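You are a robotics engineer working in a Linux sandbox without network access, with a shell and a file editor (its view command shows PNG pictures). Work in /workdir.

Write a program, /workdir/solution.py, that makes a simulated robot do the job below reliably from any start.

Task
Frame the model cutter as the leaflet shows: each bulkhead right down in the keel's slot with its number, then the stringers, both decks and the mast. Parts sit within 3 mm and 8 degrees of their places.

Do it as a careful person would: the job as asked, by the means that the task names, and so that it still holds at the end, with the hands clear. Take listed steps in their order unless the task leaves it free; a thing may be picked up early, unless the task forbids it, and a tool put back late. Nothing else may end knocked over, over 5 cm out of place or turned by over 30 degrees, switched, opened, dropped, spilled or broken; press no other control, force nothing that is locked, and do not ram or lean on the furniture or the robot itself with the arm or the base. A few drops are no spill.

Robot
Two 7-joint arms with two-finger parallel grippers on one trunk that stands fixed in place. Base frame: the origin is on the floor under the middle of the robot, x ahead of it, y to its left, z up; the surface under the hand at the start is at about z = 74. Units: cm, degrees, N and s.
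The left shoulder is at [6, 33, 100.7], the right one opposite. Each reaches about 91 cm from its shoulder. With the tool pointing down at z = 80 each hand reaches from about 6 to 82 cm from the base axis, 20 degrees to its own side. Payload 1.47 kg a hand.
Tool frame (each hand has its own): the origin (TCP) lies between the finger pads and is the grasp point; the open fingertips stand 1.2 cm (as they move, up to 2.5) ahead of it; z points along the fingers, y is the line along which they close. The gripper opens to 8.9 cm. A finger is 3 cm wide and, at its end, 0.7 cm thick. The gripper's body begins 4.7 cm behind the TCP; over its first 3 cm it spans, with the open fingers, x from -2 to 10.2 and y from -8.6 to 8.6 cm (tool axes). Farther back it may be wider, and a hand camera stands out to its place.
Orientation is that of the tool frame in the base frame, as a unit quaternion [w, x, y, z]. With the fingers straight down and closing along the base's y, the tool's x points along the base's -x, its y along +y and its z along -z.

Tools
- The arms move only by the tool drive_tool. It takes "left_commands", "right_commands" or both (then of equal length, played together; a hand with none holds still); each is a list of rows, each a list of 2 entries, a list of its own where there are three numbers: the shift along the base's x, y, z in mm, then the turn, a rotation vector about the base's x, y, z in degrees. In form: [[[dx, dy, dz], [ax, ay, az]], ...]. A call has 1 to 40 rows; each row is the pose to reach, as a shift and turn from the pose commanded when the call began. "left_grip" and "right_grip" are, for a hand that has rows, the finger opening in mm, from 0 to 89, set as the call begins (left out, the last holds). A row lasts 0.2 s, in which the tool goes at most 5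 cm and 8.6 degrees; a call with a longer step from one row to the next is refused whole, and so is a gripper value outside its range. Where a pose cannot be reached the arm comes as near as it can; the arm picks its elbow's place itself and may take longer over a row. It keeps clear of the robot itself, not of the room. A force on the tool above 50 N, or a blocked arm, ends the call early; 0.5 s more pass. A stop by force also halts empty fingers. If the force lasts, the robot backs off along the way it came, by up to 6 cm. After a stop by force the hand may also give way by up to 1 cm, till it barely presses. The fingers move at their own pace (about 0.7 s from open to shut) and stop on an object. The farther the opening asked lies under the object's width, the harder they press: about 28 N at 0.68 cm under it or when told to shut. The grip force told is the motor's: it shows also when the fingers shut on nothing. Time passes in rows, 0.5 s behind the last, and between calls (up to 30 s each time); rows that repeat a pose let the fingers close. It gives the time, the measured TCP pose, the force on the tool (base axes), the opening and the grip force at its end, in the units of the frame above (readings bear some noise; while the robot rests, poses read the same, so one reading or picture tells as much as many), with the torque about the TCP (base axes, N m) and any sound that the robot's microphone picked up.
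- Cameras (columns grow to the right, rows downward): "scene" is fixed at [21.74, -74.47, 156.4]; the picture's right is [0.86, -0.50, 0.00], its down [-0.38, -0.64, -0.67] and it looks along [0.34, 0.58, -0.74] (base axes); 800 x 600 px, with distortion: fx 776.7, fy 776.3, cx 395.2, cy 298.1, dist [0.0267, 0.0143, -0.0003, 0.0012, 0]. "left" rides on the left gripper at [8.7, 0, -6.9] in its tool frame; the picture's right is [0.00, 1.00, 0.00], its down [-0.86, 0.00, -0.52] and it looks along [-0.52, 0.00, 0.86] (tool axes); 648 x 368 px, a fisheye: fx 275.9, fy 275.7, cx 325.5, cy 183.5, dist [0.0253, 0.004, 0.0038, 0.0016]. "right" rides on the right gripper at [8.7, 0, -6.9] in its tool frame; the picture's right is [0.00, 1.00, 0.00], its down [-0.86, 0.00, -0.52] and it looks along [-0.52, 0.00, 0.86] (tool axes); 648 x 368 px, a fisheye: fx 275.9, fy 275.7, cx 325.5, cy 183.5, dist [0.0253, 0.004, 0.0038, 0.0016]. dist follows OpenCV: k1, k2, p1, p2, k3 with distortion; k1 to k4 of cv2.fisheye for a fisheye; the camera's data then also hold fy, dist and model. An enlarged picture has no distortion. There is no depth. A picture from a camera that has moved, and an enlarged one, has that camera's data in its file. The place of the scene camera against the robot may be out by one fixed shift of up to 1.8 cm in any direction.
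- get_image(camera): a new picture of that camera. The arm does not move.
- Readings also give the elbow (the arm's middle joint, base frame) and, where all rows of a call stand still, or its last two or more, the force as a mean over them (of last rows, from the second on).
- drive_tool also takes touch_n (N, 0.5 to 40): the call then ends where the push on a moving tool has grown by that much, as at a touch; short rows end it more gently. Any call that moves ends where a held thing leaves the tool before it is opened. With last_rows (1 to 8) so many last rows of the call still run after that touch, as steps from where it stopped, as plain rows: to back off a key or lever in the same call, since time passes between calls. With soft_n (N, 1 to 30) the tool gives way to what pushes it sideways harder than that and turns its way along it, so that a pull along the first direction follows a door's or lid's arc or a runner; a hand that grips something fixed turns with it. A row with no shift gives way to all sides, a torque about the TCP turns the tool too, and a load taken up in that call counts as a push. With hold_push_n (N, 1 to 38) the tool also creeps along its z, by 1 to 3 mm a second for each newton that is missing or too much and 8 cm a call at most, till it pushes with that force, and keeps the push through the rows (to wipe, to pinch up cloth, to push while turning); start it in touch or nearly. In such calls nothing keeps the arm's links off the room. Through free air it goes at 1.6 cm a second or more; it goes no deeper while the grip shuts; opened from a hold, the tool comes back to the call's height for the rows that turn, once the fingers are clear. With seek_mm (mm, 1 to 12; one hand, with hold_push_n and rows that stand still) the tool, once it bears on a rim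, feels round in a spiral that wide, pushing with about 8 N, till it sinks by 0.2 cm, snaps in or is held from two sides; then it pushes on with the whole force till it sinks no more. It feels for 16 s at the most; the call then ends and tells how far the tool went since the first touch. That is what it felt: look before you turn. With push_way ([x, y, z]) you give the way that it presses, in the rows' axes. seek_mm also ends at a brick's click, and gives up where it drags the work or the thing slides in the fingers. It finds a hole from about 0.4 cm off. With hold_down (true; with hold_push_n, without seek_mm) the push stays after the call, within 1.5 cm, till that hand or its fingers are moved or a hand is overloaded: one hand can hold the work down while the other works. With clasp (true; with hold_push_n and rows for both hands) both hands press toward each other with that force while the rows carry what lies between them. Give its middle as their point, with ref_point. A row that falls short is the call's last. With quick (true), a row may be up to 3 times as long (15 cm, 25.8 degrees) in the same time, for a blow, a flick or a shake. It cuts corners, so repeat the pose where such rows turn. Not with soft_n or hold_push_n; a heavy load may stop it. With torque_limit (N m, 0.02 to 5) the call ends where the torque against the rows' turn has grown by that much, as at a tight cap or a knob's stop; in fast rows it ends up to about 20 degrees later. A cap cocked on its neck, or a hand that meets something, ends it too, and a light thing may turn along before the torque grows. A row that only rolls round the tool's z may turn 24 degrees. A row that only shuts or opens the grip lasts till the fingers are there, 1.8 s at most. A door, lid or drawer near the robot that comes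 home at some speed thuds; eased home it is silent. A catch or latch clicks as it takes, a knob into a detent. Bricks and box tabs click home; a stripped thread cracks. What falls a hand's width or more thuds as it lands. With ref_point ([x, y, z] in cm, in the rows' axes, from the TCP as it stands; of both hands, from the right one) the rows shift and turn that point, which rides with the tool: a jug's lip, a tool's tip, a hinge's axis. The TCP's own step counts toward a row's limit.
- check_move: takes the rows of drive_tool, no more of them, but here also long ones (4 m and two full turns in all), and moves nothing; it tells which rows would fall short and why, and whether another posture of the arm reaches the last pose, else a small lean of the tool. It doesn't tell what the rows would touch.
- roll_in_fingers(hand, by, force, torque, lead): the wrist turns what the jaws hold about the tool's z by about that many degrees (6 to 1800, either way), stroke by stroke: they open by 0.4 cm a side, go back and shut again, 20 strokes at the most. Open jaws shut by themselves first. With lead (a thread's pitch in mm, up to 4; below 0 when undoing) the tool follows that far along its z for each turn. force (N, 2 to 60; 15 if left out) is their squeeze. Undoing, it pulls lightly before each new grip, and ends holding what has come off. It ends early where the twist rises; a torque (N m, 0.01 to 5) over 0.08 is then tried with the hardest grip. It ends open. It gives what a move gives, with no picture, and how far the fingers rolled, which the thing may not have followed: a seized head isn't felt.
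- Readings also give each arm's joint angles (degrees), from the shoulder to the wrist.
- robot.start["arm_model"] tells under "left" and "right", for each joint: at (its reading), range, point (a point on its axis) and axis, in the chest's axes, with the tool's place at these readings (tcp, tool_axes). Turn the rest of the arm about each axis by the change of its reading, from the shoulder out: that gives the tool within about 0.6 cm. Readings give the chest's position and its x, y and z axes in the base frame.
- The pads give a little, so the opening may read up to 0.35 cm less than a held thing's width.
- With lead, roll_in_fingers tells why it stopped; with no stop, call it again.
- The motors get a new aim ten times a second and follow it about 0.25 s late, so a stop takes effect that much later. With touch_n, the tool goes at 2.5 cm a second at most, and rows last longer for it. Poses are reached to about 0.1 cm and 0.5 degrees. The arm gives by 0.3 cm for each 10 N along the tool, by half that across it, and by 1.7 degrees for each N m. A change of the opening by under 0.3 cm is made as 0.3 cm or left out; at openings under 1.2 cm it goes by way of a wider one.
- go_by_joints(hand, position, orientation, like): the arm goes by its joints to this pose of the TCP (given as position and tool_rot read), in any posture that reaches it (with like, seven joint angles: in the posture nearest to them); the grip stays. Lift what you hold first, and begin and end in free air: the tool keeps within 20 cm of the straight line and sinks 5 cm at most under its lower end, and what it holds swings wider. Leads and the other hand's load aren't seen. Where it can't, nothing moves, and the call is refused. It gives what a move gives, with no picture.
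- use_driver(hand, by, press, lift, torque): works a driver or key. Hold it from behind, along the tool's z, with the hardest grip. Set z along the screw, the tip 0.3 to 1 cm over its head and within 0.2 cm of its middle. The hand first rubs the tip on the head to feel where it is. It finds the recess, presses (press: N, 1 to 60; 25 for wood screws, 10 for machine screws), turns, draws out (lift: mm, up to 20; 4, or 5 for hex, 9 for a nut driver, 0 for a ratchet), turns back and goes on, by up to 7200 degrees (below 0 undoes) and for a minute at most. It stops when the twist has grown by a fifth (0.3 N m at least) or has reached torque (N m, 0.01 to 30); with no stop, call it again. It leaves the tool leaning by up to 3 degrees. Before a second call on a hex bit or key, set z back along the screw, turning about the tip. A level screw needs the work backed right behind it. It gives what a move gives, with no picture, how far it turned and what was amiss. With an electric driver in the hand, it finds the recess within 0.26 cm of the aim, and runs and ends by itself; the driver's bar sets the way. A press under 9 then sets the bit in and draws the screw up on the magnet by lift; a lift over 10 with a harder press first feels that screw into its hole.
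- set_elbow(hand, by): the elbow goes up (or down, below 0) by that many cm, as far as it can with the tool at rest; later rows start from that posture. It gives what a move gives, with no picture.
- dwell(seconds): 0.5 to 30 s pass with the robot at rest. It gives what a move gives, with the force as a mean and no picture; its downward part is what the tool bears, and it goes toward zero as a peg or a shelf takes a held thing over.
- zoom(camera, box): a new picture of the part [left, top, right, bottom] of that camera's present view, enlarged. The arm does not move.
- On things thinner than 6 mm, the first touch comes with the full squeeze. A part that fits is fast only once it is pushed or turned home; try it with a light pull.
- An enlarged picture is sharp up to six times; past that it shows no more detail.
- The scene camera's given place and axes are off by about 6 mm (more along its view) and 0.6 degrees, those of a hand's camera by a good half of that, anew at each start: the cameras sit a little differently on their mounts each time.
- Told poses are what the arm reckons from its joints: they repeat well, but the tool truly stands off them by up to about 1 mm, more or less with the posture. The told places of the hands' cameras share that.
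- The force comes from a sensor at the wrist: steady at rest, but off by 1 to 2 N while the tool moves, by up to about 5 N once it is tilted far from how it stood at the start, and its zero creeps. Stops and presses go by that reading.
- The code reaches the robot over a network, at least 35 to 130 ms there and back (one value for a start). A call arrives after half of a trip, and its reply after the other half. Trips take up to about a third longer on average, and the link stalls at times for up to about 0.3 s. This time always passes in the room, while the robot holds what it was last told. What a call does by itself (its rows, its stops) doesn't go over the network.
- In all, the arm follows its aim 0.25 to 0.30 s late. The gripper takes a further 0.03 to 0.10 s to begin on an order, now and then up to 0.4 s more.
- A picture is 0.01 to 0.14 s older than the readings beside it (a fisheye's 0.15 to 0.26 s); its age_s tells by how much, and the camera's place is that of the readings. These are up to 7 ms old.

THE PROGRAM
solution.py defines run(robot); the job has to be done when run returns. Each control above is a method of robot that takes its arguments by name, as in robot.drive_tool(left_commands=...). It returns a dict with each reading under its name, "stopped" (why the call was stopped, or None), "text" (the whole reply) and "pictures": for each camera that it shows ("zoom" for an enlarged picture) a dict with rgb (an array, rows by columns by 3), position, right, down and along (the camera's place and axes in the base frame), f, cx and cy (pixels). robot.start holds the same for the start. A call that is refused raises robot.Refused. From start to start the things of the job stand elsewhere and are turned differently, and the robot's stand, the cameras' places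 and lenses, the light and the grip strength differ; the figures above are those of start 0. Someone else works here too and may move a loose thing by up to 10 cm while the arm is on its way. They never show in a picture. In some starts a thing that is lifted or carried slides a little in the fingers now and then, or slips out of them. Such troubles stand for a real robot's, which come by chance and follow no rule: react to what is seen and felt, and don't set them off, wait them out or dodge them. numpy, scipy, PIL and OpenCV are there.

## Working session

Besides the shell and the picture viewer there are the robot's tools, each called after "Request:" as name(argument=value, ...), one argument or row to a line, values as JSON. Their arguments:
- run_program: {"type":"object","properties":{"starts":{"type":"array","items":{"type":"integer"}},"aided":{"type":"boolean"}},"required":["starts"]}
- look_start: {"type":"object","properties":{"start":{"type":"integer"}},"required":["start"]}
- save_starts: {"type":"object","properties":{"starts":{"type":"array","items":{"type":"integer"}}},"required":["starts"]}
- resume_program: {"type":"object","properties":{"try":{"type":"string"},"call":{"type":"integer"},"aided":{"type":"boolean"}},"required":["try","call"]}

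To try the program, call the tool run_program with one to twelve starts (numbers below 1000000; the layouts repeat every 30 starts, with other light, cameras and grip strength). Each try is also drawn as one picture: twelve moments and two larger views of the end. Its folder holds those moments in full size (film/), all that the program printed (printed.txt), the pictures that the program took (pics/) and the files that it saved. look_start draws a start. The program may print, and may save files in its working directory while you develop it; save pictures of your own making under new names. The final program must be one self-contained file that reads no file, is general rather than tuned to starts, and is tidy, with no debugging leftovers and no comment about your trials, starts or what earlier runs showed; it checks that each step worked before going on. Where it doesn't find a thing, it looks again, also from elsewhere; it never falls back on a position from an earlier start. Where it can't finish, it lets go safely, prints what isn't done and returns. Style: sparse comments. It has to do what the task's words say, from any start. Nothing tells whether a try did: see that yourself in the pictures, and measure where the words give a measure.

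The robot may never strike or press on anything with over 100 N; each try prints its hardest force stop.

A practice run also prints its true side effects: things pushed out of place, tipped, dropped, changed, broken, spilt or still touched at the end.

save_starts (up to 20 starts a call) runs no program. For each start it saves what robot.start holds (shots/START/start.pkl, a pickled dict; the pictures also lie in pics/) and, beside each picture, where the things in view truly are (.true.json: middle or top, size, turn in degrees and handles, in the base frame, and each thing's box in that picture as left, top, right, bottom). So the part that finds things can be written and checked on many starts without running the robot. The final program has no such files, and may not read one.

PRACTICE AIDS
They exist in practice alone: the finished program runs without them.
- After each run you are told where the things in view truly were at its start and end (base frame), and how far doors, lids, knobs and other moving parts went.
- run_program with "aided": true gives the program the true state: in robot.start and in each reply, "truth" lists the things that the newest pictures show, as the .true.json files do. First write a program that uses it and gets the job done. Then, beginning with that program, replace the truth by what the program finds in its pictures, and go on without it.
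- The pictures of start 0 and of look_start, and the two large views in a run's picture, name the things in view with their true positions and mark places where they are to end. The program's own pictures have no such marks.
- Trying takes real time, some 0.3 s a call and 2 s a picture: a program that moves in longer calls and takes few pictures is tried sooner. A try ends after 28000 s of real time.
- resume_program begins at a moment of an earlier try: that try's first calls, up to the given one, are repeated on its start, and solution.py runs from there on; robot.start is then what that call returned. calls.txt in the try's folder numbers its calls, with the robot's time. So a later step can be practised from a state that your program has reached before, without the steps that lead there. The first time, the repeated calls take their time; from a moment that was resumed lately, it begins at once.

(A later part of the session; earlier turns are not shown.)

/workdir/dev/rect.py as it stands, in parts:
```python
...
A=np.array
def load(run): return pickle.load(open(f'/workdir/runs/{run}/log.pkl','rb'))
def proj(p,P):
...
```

View /workdir/dev/m.png

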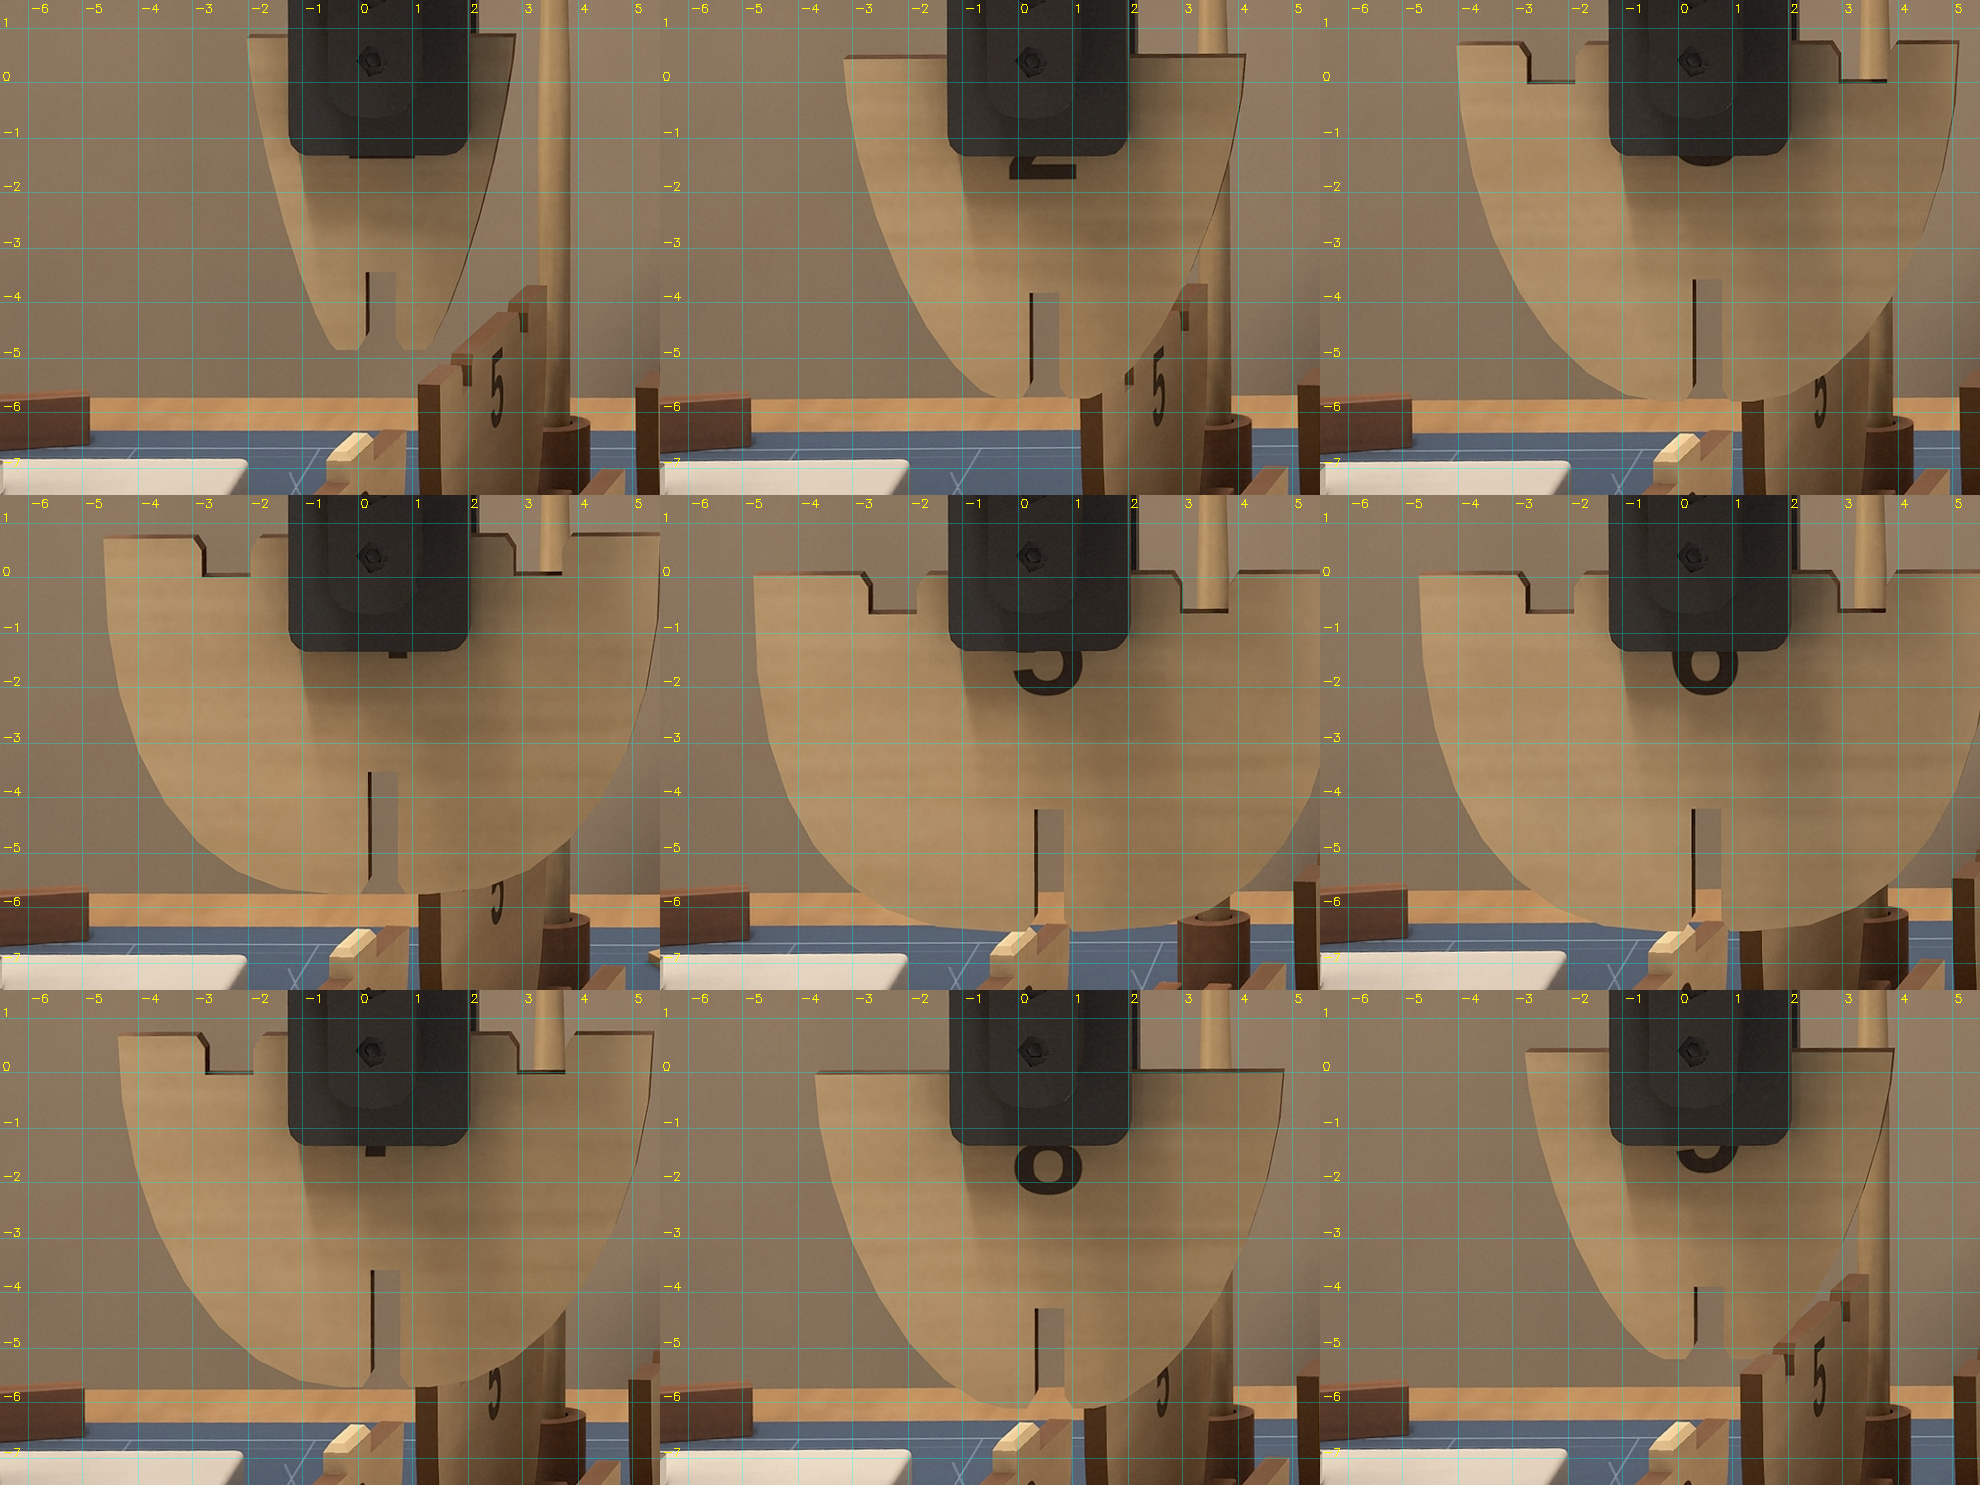

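```bash
mkdir -p /workdir/src; cd /workdir/src; cat > a_geom.py <<'E'
"""Frames the model cutter: nine bulkheads, two stringers, both decks and the mast.

Every part has an edge model that is fitted to the hand cameras' pictures. Units: cm, degrees, N.
"""
import itertools

import cv2
import numpy as np
from scipy.spatial.transform import Rotation

X, Y, Z = np.eye(3)


# ---------------------------------------------------------------- rigid motions

def vec(*values):
    return np.array(values, float)


def unit(v):
    return v / (np.linalg.norm(v, axis=-1, keepdims=True) + 1e-12)


def shift(x=0.0, y=0.0, z=0.0):
    pose = np.eye(4)
    pose[:3, 3] = x, y, z
    return pose


def turn(axis, degrees=1.0):
    pose = np.eye(4)
    pose[:3, :3] = cv2.Rodrigues(np.radians(degrees) * np.asarray(axis, float))[0]
    return pose


def twist(x):
    """Shift x[:3] and rotation vector x[3:], in degrees, as a pose."""
    pose = turn(x[3:6])
    pose[:3, 3] = x[:3]
    return pose


def inverse(pose):
    result = np.eye(4)
    result[:3, :3] = pose[:3, :3].T
    result[:3, 3] = -pose[:3, :3].T @ pose[:3, 3]
    return result


def apply(pose, points):
    return np.asarray(points, float) @ pose[:3, :3].T + pose[:3, 3]


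def rotvec(pose):
    return np.degrees(Rotation.from_matrix(pose[:3, :3]).as_rotvec())


def flat(x, y, z, yaw):
    return shift(x, y, z) @ turn(Z, yaw)


def heading(direction):
    return float(np.degrees(np.arctan2(direction[1], direction[0])))


def wrap(degrees):
    return (degrees + 180) % 360 - 180


def gap(a, b):
    """Distance and angle between two poses."""
    return np.linalg.norm(a[:3, 3] - b[:3, 3]), np.linalg.norm(rotvec(inverse(a) @ b))


# ---------------------------------------------------------------- edge models

PLANES = {"xy": np.eye(4), "xz": turn(X, 90), "yz": turn(Z, 90) @ turn(X, 90)}


def rectangle(x0, x1, y0, y1):
    return [(x0, y0), (x1, y0), (x1, y1), (x0, y1)]


def circle(x, y, radius, corners=16):
    angles = np.arange(corners) * 2 * np.pi / corners
    return np.c_[x + radius * np.cos(angles), y + radius * np.sin(angles)]


def mirrored(half):
    return list(half) + [(-x, y) for x, y in reversed(list(half))]


def anticlockwise(outline):
    a = np.array(outline, float)
    b = np.roll(a, -1, axis=0)
    return a if np.sum(a[:, 0] * b[:, 1] - a[:, 1] * b[:, 0]) > 0 else a[::-1]


class Shape:
    """Prisms that hide things, and points along the edges that show in pictures.

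    A row of `edges` holds a point, the edge's direction and the normals of its two faces.
    """

    def __init__(self, spacing=0.2):
        self.spacing = spacing
        self.edges = np.zeros((0, 4, 3))
        self.solids = []

    def _edge(self, a, b, first, second):
        count = max(1, round(np.linalg.norm(b - a) / self.spacing))
        rows = np.empty((count, 4, 3))
        rows[:, 0] = a + (np.arange(count)[:, None] + 0.5) / count * (b - a)
        rows[:, 1:] = unit(b - a), first, second
        return rows

    def _take(self, rows, pose):
        rows = rows @ pose[:3, :3].T
        rows[:, 0] += pose[:3, 3]
        self.edges = np.concatenate([self.edges, rows])

    def prism(self, outline, low, high, plane="xy", rims=(-1, 1), sides=True):
        outline = anticlockwise(outline)
        self.solids.append((PLANES[plane], outline, low, high))
        a = np.c_[outline, np.zeros(len(outline))]
        b = np.roll(a, -1, axis=0)
        out = np.cross(unit(b - a), Z)
        rows = [np.zeros((0, 4, 3))]
        for k in range(len(a)):
            for side in rims:
                level = Z * (high if side > 0 else low)
                rows.append(self._edge(a[k] + level, b[k] + level, side * Z, out[k]))
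            if sides:
                rows.append(self._edge(a[k] + Z * low, a[k] + Z * high, out[k - 1], out[k]))
        self._take(np.concatenate(rows), PLANES[plane])
        return self

    def block(self, outline, low, high, plane="xy"):
        return self.prism(outline, low, high, plane, rims=(), sides=False)

    def mark(self, outline, pose):
        """An outline drawn on the face whose frame is `pose`."""
        a = np.c_[outline, np.zeros(len(outline))]
        self._take(np.concatenate([self._edge(p, q, Z, Z) for p, q in zip(a, np.roll(a, -1, axis=0))]), pose)
        return self

    def add(self, other, pose=np.eye(4), edges=True):
        self.solids += [(pose @ frame, outline, low, high) for frame, outline, low, high in other.solids]
        if edges:
            self._take(other.edges, pose)
        return self

    def corners(self):
        return np.concatenate([apply(frame, np.c_[outline, np.full(len(outline), level)])
                               for frame, outline, low, high in self.solids for level in (low, high)])

    def hides(self, points, eye):
        """Which points cannot be seen from the eye."""
        hidden = np.zeros(len(points), bool)
        for frame, outline, low, high in self.solids:
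            back = inverse(frame)
            start = apply(back, points)
            ray = apply(back, eye) - start + 1e-9
            t0 = (np.r_[outline.min(0), low] - start) / ray
            t1 = (np.r_[outline.max(0), high] - start) / ray
            enter = np.maximum(np.minimum(t0, t1).max(1), 0)
            leave = np.minimum(np.maximum(t0, t1).min(1), 1)
            near = np.flatnonzero((enter < leave) & ~hidden)
            if not len(near):
                continue
            a = (start[near] + (enter[near, None] + 1e-6) * ray[near])[:, None, :2]
            d = ((leave - enter)[near, None] * ray[near])[:, None, :2]
            side, to = np.roll(outline, -1, axis=0) - outline, outline - a
            det = d[..., 0] * side[:, 1] - d[..., 1] * side[:, 0] + 1e-15
            along = (to[..., 0] * side[:, 1] - to[..., 1] * side[:, 0]) / det
            across = (to[..., 0] * d[..., 1] - to[..., 1] * d[..., 0]) / det
            crossed = (across >= 0) & (across < 1) & (along > 0)
            hidden[near] = (crossed.sum(1) % 2 == 1) | (crossed & (along < 1)).any(1)
        return hidden

    def seen(self, eye):
        """The rows of `edges` that show from the eye."""
        edges = self.edges
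        ray = unit(eye - edges[:, 0])
        first, second = (ray * edges[:, 2]).sum(1), (ray * edges[:, 3]).sum(1)
        bend = (edges[:, 2] * edges[:, 3]).sum(1)
        rim = first * second <= 0
        crease = (np.minimum(first, second) > 0.13) & ((bend < 0.85) | (bend > 0.99999))
        edges = edges[(rim | crease) & (np.abs((ray * edges[:, 1]).sum(1)) < 0.95)]
        return edges[~self.hides(lifted(edges), eye)]


def lifted(edges):
    return edges[:, 0] + 0.01 * (edges[:, 2] + edges[:, 3])
E
cat > c_view.py <<'E'


# ---------------------------------------------------------------- pictures and model fitting

def sample(image, uv):
    uv = np.asarray(uv, np.float32)
    count = uv.size // 2
    padded = np.zeros((-(-max(count, 1) // 1024) * 1024, 2), np.float32)
    padded[:count] = uv.reshape(-1, 2)
    values = cv2.remap(image, padded.reshape(-1, 1024, 2), None, cv2.INTER_LINEAR)
    return values.reshape(len(padded), -1)[:count].reshape(uv.shape[:-1] + image.shape[2:])


class View:
    """One picture of a hand camera. `mount` is the camera's true pose in its told frame."""

    def __init__(self, picture, mount, screen=None):
        self.picture, self.mount, self.screen = picture, mount, screen
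        self.told = np.eye(4)
        axes = np.array([picture["right"], picture["down"], picture["along"]]).T
        self.told[:3, :3] = Rotation.from_matrix(axes).as_matrix()
        self.told[:3, 3] = picture["position"]
        self.rgb = picture["rgb"].astype(np.float32)
        smooth = cv2.GaussianBlur(self.rgb, (0, 0), 0.8)
        self.du = cv2.Scharr(smooth, cv2.CV_32F, 1, 0, scale=1 / 32)
        self.dv = cv2.Scharr(smooth, cv2.CV_32F, 0, 1, scale=1 / 32)
        self.grain = max(0.35, float(np.median(np.linalg.norm(self.du[::3, ::3], axis=2))))

    @property
    def pose(self):
        return self.told @ self.mount

    def pixels(self, local):
        """Projects points given in the camera's frame."""
        p = self.picture
        if p.get("model") == "fisheye":
            radius = np.hypot(local[..., 0], local[..., 1]) + 1e-9
            angle = np.arctan2(radius, local[..., 2])
            scale = angle * (1 + sum(k * angle ** (2 * n + 2) for n, k in enumerate(p["dist"]))) / radius
        else:
            scale = 1 / np.maximum(local[..., 2], 1e-3)
        return np.stack([p["cx"] + p["f"] * local[..., 0] * scale,
                         p["cy"] + p.get("fy", p["f"]) * local[..., 1] * scale], -1)

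    def project(self, points):
        return self.pixels(apply(inverse(self.pose), points))

    def covers(self, uv, margin=5):
        rows, columns = self.rgb.shape[:2]
        inside = np.all((uv > margin) & (uv < (columns - 1 - margin, rows - 1 - margin)), -1)
        if self.picture.get("model") == "fisheye":
            inside &= np.hypot(uv[..., 0] - self.picture["cx"], uv[..., 1] - self.picture["cy"]) < 0.46 * columns
        return inside

    def trace(self, shape, pose, others=None):
        """The shape's edges that show here: their rows, pixels and normals in the picture."""
        eye = self.pose[:3, 3]
        edges = shape.seen(apply(inverse(pose), eye))
        edges = edges[self.covers(self.project(apply(pose, edges[:, 0])))]
        for screen in (self.screen, others):
            if screen is not None:
                edges = edges[~screen.hides(apply(pose, lifted(edges)), eye)]
        uv = self.project(apply(pose, edges[:, 0]))
        along = unit(self.project(apply(pose, edges[:, 0] + 0.01 * edges[:, 1])) - uv)
        return edges, uv, along[:, ::-1] * (1, -1)

    def strength(self, uv, normal):
        """Contrast across an edge of this direction, in units of the picture's grain."""
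        du, dv = sample(self.du, uv), sample(self.dv, uv)
        nu, nv = normal[..., :1].astype(np.float32), normal[..., 1:].astype(np.float32)
        across = np.linalg.norm(du * nu + dv * nv, axis=-1)
        along = np.linalg.norm(dv * nu - du * nv, axis=-1)
        return np.maximum(across - along, 0) / self.grain

    def snap(self, uv, normal, reach):
        """How far along its normal each point is from an edge of the picture, and how clear that edge is."""
        steps = np.arange(-reach - 0.5, reach + 1, 0.5)
        profile = self.strength(uv[:, None] + steps[:, None] * normal[:, None], normal[:, None])
        before, here, after = profile[:, :-2], profile[:, 1:-1], profile[:, 2:]
        clear = here ** 2 / (here ** 2 + 16) * ((here >= before) & (here > after) & (here > 2))
        rank = clear * (here + 1e-3) ** 0.25 * np.exp(-(steps[1:-1] / reach) ** 2)
        best = (np.arange(len(uv)), rank.argmax(1))
        fraction = 0.5 * (after - before)[best] / (2 * here - before - after + 1e-6)[best]
        return steps[1:-1][best[1]] + 0.5 * np.clip(fraction, -1, 1), clear[best]


def solve(residuals, x, prior, scale):
    """Robust Gauss-Newton; residuals(x) gives the misses in pixels and their weights."""
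    for _ in range(5):
        miss, weight = residuals(x)
        slope = np.stack([(residuals(x + 1e-4 * e)[0] - miss) / 1e-4 for e in np.eye(len(x))], 1)
        weight = weight / (1 + (miss / scale) ** 2) ** 2 * 0.1
        normal = slope.T @ (slope * weight[:, None]) + np.diag(prior ** -2.0)
        x = x - np.linalg.solve(normal, slope.T @ (weight * miss) + x * prior ** -2.0)
    return x


def pairs(view, shape, pose, others, reach):
    edges, uv, normal = view.trace(shape, pose, others)
    offset, weight = view.snap(uv, normal, reach)
    return edges[:, 0], normal, (uv * normal).sum(1) + offset, weight


def fit(views, shape, pose, freedom, others=None, reaches=(6, 3, 2)):
    """Moves the pose onto the pictures' edges; `freedom` is the spread allowed in each of its six ways."""
    freedom = np.asarray(freedom, float)
    ways = np.eye(6)[freedom > 0]
    x = np.zeros(len(ways))
    for reach in reaches:
        found = [pairs(view, shape, pose @ twist(x @ ways), others, reach) for view in views]

        def residuals(x):
            moved = pose @ twist(x @ ways)
            return (np.concatenate([(view.project(apply(moved, points)) * normal).sum(1) - target
                                    for view, (points, normal, target, _) in zip(views, found)]),
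                    np.concatenate([weight for *_, weight in found]))

        x = solve(residuals, x, freedom[freedom > 0], reach / 2)
    return pose @ twist(x @ ways)


def support(views, shape, pose, others=None, within=1.0):
    """The share of the shape's edges that the pictures bear out, and how many were looked for."""
    hits = []
    for view in views:
        _, uv, normal = view.trace(shape, pose, others)
        offset, weight = view.snap(uv, normal, 2)
        hits.append((np.abs(offset) < within) & (weight > 0.3))
    hits = np.concatenate(hits)
    return hits.sum() / max(len(hits), 30), len(hits)
E
cat > b_models.py <<'E'


def keel_shape(p=None):
    q=dict(top=7.0,bot=5.0,sw=.265,ch=.12,cd=.2,bt=1.5,b0=-21.5,b1=21.5,bw=6.8,mu=-2.0,mw=.85,m0=6.6,m1=8.4,mr=.47,
      s0=-20.8,s1=-19.1,s2=-17.65,s3=-20.35,s4=5.5,s5=-19.15,s6=3.1,e0=17.65,e1=18.55,e2=20.05,e3=8.1,e4=18.65,t=9.2,ht=.25,s7=-17.2,s8=1.8,e5=20.05)
    q.update(p or {}); g=type('g',(),q)
    top=[]
    for u in range(-16,17,4):
        top+=[(u-g.sw-g.ch,g.top),(u-g.sw,g.top-g.cd),(u-g.sw,g.bot),(u+g.sw,g.bot),(u+g.sw,g.top-g.cd),(u+g.sw+g.ch,g.top)]
    o=[(-15.5,g.bt),(g.s7,g.s8),(g.s5,g.s6),(g.s3,g.s4),(g.s0,g.t),(g.s1,g.t),(g.s2,g.top)]+top+[(g.e0,g.top),(g.e1,g.t),(g.e2,g.t),(g.e5,g.e3),(g.e4,g.bt)]
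    s=Shape().prism(o,-g.ht,g.ht,'xz')
    s.prism(rectangle(g.b0,g.b1,-g.bw,g.bw),0,g.bt,rims=(1,),sides=False)
    s.block(rectangle(-15.2,18.2,-1.2,1.2),g.bt-.1,2.3)
    s.prism(rectangle(g.mu-g.mw,g.mu+g.mw,-g.mw,g.mw),g.m0,g.m1).mark(circle(g.mu,0,g.mr),shift(z=g.m1))
    return s,q
E
cd ../dev; cat > common.py <<'E'
import pickle,sys,os,time,glob
for f in sorted(glob.glob('/workdir/src/[a-z]_*.py')): exec(compile(open(f).read(),f,'exec'))
np.set_printoptions(precision=3,suppress=True,linewidth=170)
def load(run): return pickle.load(open(f'/workdir/runs/{run}/log.pkl','rb'))
def draw(view,shape,pose,others=None,s=1.5,im=None,crop=None):
    if im is None: im=cv2.resize((255*(view.rgb/255)**.7).astype(np.uint8),None,fx=s,fy=s,interpolation=cv2.INTER_CUBIC)
    e,uv,n=view.trace(shape,pose,others); off,w=view.snap(uv,n,2)
    for p,o,ww in zip(uv,off,w):
        c=(0,255,0) if abs(o)<1 and ww>.3 else (255,0,0)
        cv2.circle(im,tuple((((p+.5)*s-.5)*16).astype(int)),12,c,-1,cv2.LINE_AA,4)
    return im
def grid(ims,cols,f='/workdir/dev/m.png',maxw=2000):
    h=max(i.shape[0] for i in ims);w=max(i.shape[1] for i in ims);rows=-(-len(ims)//cols)
    W=np.zeros((h*rows,w*cols,3),np.uint8)
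    for k,i in enumerate(ims): W[k//cols*h:k//cols*h+i.shape[0],k%cols*w:k%cols*w+i.shape[1]]=i
    if W.shape[1]>maxw: W=cv2.resize(W,None,fx=maxw/W.shape[1],fy=maxw/W.shape[1],interpolation=cv2.INTER_AREA)
    cv2.imwrite(f,W[...,::-1])
def ortho(view,frame,ra,rb,s=60):
    ga=np.arange(ra[0],ra[1],1/s); gb=np.arange(rb[1],rb[0],-1/s)
    P=np.stack(np.broadcast_arrays(ga[None],gb[:,None],0.),-1)
    uv=view.project(apply(frame,P)).astype(np.float32)
    return cv2.remap(view.rgb,uv,None,cv2.INTER_CUBIC),view.covers(uv,1)
def ruled(im,ra,rb,s,step=1.):
    im=(255*(np.clip(im,0,255)/255.)**.7).astype(np.uint8); ov=im.copy()
    for x in np.arange(np.ceil(ra[0]),ra[1],step):
        a=int(round((x-ra[0])*s)); cv2.line(ov,(a,0),(a,im.shape[0]),(0,255,255),1)
        for i in (im,ov): cv2.putText(i,f'{x:g}',(a+2,12),0,.4,(255,255,0))
    for y in np.arange(np.ceil(rb[0]),rb[1],step):
        a=int(round((rb[1]-y)*s)); cv2.line(ov,(0,a),(im.shape[1],a),(0,255,255),1)
        for i in (im,ov): cv2.putText(i,f'{y:g}',(2,a-2),0,.4,(255,255,0))
    return cv2.addWeighted(im,.7,ov,.3,0)
def shape_fit(views,poses,build,q,keys,reach=2,rounds=2,verbose=True):
    """Refines the parameters of a shape, the views and poses held fixed."""
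    q=dict(q)
    for _ in range(rounds):
        s=build(q); counts=[]
        orig=Shape._edge
        def rec(self,a,b,f,g):
            r=orig(self,a,b,f,g); counts.append(len(r)); return r
        Shape._edge=rec; s=build(q); Shape._edge=orig
        def again(qq):
            it=iter(counts)
            def fixed(self,a,b,f,g):
                n=next(it); rows=np.empty((n,4,3)); rows[:,0]=a+(np.arange(n)[:,None]+.5)/n*(b-a); rows[:,1:]=unit(b-a),f,g; return rows
            Shape._edge=fixed; r=build(qq); Shape._edge=orig; return r.edges[:,0]
        P0=s.edges[:,0]; D=np.stack([(again({**q,k:q[k]+1e-3})-P0)/1e-3 for k in keys],-1)
        idx={tuple(r.ravel().round(6)):i for i,r in enumerate(s.edges)}
        F=[]
        for v,T in zip(views,poses):
            e,uv,n=v.trace(s,T); off,w=v.snap(uv,n,reach)
            F.append((np.array([idx[tuple(r.ravel().round(6))] for r in e],int),n,(uv*n).sum(1)+off,w))
        def res(x):
            P=P0+D@x
            return np.concatenate([(v.project(apply(T,P[i]))*n).sum(1)-t for v,T,(i,n,t,w) in zip(views,poses,F)]),np.concatenate([f[3] for f in F])
        x=solve(res,np.zeros(len(keys)),np.full(len(keys),.3),reach/2)
        for k,d in zip(keys,x): q[k]+=d
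    if verbose: print({k:round(float(q[k]),3) for k in keys})
    return q
def calib(views,shape,pose,mount,reaches=(12,8,4,2),prior=None):
    prior=vec(2,2,.01,.01,.01,3, .5,.5,.5,.6,.6,.6) if prior is None else prior
    x=np.zeros(12); m0=mount.copy()
    for reach in reaches:
        mount[:]=m0@twist(x[6:]); F=[pairs(v,shape,pose@twist(x[:6]),None,reach) for v in views]
        def res(x):
            mount[:]=m0@twist(x[6:]); T=pose@twist(x[:6])
            return np.concatenate([(v.project(apply(T,p))*n).sum(1)-t for v,(p,n,t,w) in zip(views,F)]),np.concatenate([f[3] for f in F])
        x=solve(res,x,prior,reach/2)
    mount[:]=m0@twist(x[6:])
    return pose@twist(x[:6])
def show(T): return np.r_[T[:3,3],rotvec(T)]
E
cat > t.py <<'E'
from common import *
L=[e for e in load('007_start17') if e['tag']=='keel']
mount=np.eye(4); V=[View(e['pic'],mount) for e in L]
s,q=keel_shape(); T=flat(61.9,-11.6,74,-86)
t=time.time()
T=calib(V,s,T,mount,(16,12,8,4,3)); print(time.time()-t,show(T),show(mount),support(V,s,T))
for it in range(3):
    P=[fit([v],s,T,[.1,.1,.1,.1,.1,.1],reaches=(4,3,2)) for v in V]
    q=shape_fit(V,P,lambda q:keel_shape(q)[0],q,[k for k in q if k not in('t',)],reach=(6,4,2)[it]); s=keel_shape(q)[0]
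    T=calib(V,s,T,mount,(4,3)); print(show(T),show(mount),support(V,s,T))
for v,p in zip(V,P): print(show(inverse(T)@p),support([v],s,p))
pickle.dump((mount,T,q,P),open('cal17.pkl','wb'))
grid([draw(V[i],s,P[i]) for i in (0,4,9,12)],2)
E
python3 t.py
```

```text
0.6174197196960449 [ 61.824 -11.582  73.99    0.012   0.007 -86.397] [ 0.143 -0.047 -0.457  0.431  0.001  0.191] (np.float64(0.5273778483165174), 8821)
{'top': 7.007, 'bot': 4.999, 'sw': 0.273, 'ch': 0.123, 'cd': 0.223, 'bt': 1.494, 'b0': -21.501, 'b1': 21.503, 'bw': 6.797, 'mu': -2.0, 'mw': 0.79, 'm0': 6.994, 'm1': 8.583, 'mr': 0.451, 's0': -20.723, 's1': -19.018, 's2': -17.625, 's3': -20.212, 's4': 5.597, 's5': -19.013, 's6': 3.193, 'e0': 17.612, 'e1': 18.607, 'e2': 20.018, 'e3': 8.041, 'e4': 18.504, 'ht': 0.244, 's7': -17.13, 's8': 1.951, 'e5': 20.029}
[ 61.822 -11.584  73.982   0.02    0.012 -86.382] [ 0.171 -0.027 -0.433  0.47  -0.047  0.162] (np.float64(0.5758196721311475), 8784)
{'top': 7.01, 'bot': 4.998, 'sw': 0.272, 'ch': 0.138, 'cd': 0.229, 'bt': 1.49, 'b0': -21.501, 'b1': 21.506, 'bw': 6.794, 'mu': -2.001, 'mw': 0.789, 'm0': 7.036, 'm1': 8.59, 'mr': 0.452, 's0': -20.724, 's1': -19.016, 's2': -17.619, 's3': -20.214, 's4': 5.602, 's5': -19.008, 's6': 3.184, 'e0': 17.607, 'e1': 18.604, 'e2': 20.018, 'e3': 8.017, 'e4': 18.505, 'ht': 0.241, 's7': -17.256, 's8': 2.027, 'e5': 20.023}
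[ 61.823 -11.584  73.975   0.027   0.017 -86.379] [ 0.175 -0.019 -0.413  0.495 -0.055  0.157] (np.float64(0.5746852670976522), 8817)
{'top': 7.011, 'bot': 4.999, 'sw': 0.271, 'ch': 0.147, 'cd': 0.232, 'bt': 1.487, 'b0': -21.5, 'b1': 21.508, 'bw': 6.791, 'mu': -2.002, 'mw': 0.789, 'm0': 7.042, 'm1': 8.594, 'mr': 0.452, 's0': -20.725, 's1': -19.013, 's2': -17.616, 's3': -20.212, 's4': 5.601, 's5': -19.007, 's6': 3.186, 'e0': 17.605, 'e1': 18.6, 'e2': 20.018, 'e3': 8.009, 'e4': 18.505, 'ht': 0.241, 's7': -17.28, 's8': 2.035, 'e5': 20.016}
[ 61.825 -11.583  73.969   0.034   0.023 -86.383] [ 0.181 -0.025 -0.398  0.497 -0.065  0.154] (np.float64(0.5632364493322859), 8911)
[-0.077 -0.007 -0.009  0.047 -0.059 -0.031] (np.float64(0.9346153846153846), 520)
[ 0.003  0.028 -0.035  0.012 -0.058 -0.039] (np.float64(0.9226618705035972), 556)
[-0.212 -0.03  -0.016  0.082  0.019 -0.001] (np.float64(0.9221453287197232), 578)
[ 0.007 -0.004  0.037  0.045 -0.028 -0.091] (np.float64(0.957004160887656), 721)
[-0.019  0.001  0.019  0.055 -0.016 -0.01 ] (np.float64(0.9437689969604863), 658)
[ 0.062  0.038  0.014  0.024 -0.038 -0.08 ] (np.float64(0.9676375404530745), 618)
[ 0.014  0.01   0.016 -0.065 -0.004  0.076] (np.float64(0.859073359073359), 518)
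[-0.112 -0.009  0.012 -0.056  0.012  0.05 ] (np.float64(0.9292196007259528), 551)
[-0.039 -0.025 -0.066 -0.091 -0.004  0.022] (np.float64(0.9433628318584071), 565)
[-0.04   0.033  0.05  -0.102  0.066 -0.203] (np.float64(0.9587628865979382), 679)
[ 0.035  0.048  0.005 -0.127 -0.024 -0.034] (np.float64(0.9646539027982327), 679)
[ 0.034 -0.037 -0.013 -0.126 -0.021 -0.04 ] (np.float64(0.9706840390879479), 614)
[-0.038  0.003 -0.029 -0.022 -0.073  0.049] (np.float64(0.9452830188679245), 530)
[-0.062 -0.002 -0.03  -0.009 -0.077  0.03 ] (np.float64(0.9420560747663551), 535)
[ 0.052  0.09   0.034 -0.018 -0.044 -0.038] (np.float64(0.9133333333333333), 600)
```

View /workdir/dev/m.png

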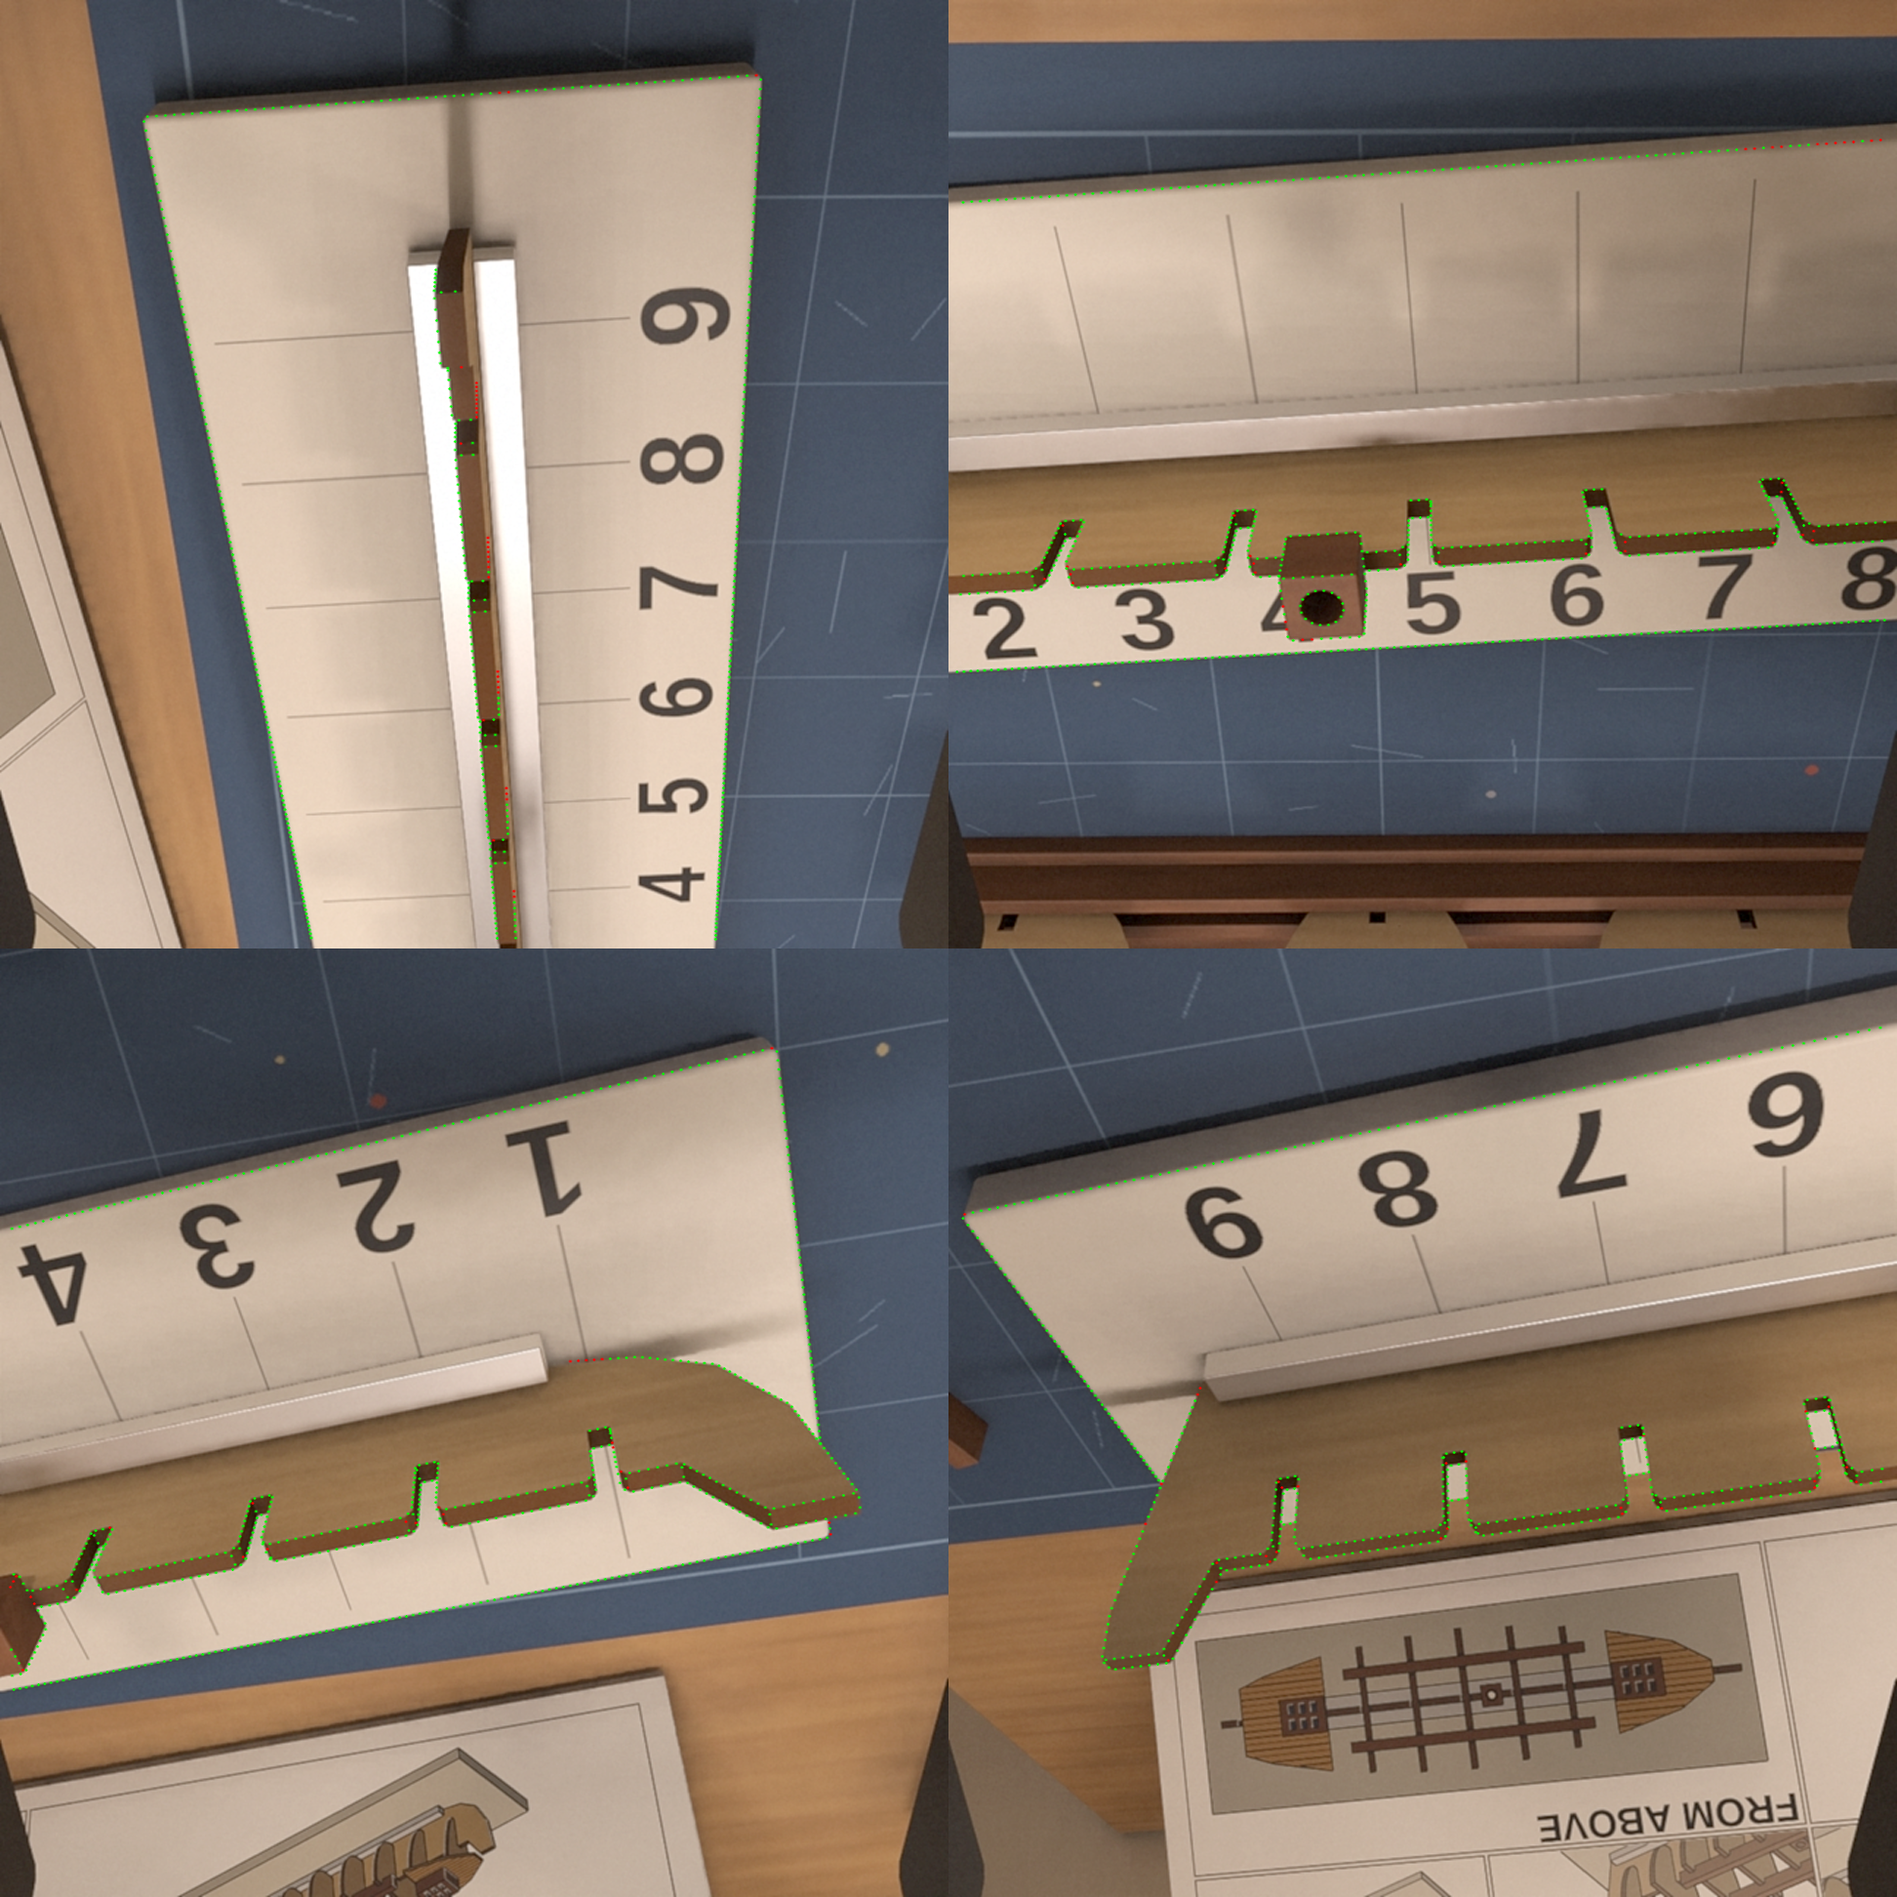

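```bash
cd /workdir/dev; cat > t.py <<'E'
from common import *
L=[e for e in load('007_start17') if e['tag']=='keel']
mount,T,q,P=pickle.load(open('cal17.pkl','rb')); V=[View(e['pic'],mount) for e in L]
s=keel_shape(q)[0]
ra,rb,S=(-18,18),(-6.7,-3.5),100
acc=[];
for v,p in zip(V,P):
    im,ok=ortho(v,p@shift(z=1.5),ra,rb,S)
    ga=np.arange(ra[0],ra[1],1/S); gb=np.arange(rb[1],rb[0],-1/S)
    G=np.stack(np.broadcast_arrays(ga[None,::10],gb[::10,None],1.52),-1)
    hid=s.hides(G.reshape(-1,3),apply(inverse(p),v.pose[:3,3])).reshape(G.shape[:2])
    hid=cv2.resize(cv2.dilate(hid.astype(np.uint8),np.ones((3,3))),im.shape[1::-1],interpolation=cv2.INTER_NEAREST)>0
    g=im.mean(2); bg=cv2.dilate(g,np.ones((71,71))); g=g/np.maximum(cv2.blur(bg,(31,31)),1)
    acc.append(np.where(ok&~hid,g,np.nan))
g=np.nanmedian(acc,0); g=np.nan_to_num(g,nan=1)
lo=np.percentile(g,3); hi=np.median(g); print(lo,hi)
m=(g<(lo+hi)/2).astype(np.uint8); m=cv2.morphologyEx(m,cv2.MORPH_OPEN,np.ones((5,5)))
cs,_=cv2.findContours(cv2.resize(m,None,fx=1,fy=1),cv2.RETR_LIST,cv2.CHAIN_APPROX_NONE)
D={}
out=cv2.cvtColor((np.clip(g,0,1)*255).astype(np.uint8),cv2.COLOR_GRAY2RGB)
for c in cs:
    if cv2.contourArea(c)<300: continue
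    a=cv2.approxPolyDP(c,3.0,True)[:,0]; cv2.polylines(out,[a],True,(255,0,0),1)
    xy=np.c_[ra[0]+a[:,0]/S,rb[1]-a[:,1]/S]; k=int(round(xy[:,0].mean()/4))
    D.setdefault(k+5,[]).append(xy-[4*k,0])
for k in sorted(D): print(k,[len(a) for a in D[k]],np.concatenate(D[k]).min(0),np.concatenate(D[k]).max(0))
pickle.dump(D,open('digits.pkl','wb'))
L=[e for e in load('007_start17') if e['tag']=='rack']; V=[View(e['pic'],mount) for e in L]
R=flat(39.8,-10.1,74,-90)
a=ruled(ortho(V[6],R@shift(y=5.05)@PLANES['xz'],(4,22),(0,10),50)[0],(4,22),(0,10),50)
b=ruled(ortho(V[1],R@shift(y=-5.05)@PLANES['xz'],(-9,9),(0,10),50)[0],(-9,9),(0,10),50)
c=ruled(ortho(V[3],R@shift(y=0,z=2.4),(-19,-1),(-7,7),50)[0],(-19,-1),(-7,7),50)
d=ruled(ortho(V[5],R@shift(y=0,z=.8),(4,22),(-7,7),50)[0],(4,22),(-7,7),50)
cv2.imwrite('m.png',np.vstack([cv2.resize(out,(1800,160)),np.hstack([a,b]),np.hstack([c,d])])[...,::-1])
E
python3 t.py 2>&1 | grep -v Warn
```

```text
0.18069659 0.95638895
1 [19] [-0.73 -6.32] [ 0.7  -4.19]
2 [28] [-0.77 -6.32] [ 0.68 -4.17]
3 [43] [-0.76 -6.33] [ 0.66 -4.16]
4 [6, 17] [-0.82 -6.33] [ 0.83 -4.2 ]
5 [32] [-0.73 -6.34] [ 0.75 -4.2 ]
6 [9, 27] [-0.72 -6.33] [ 0.72 -4.21]
7 [24] [-0.71 -6.34] [ 0.71 -4.17]
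8 [9, 9, 22] [-0.69 -6.31] [ 0.74 -4.21]
9 [11, 28] [-0.69 -6.33] [ 0.75 -4.21]
```

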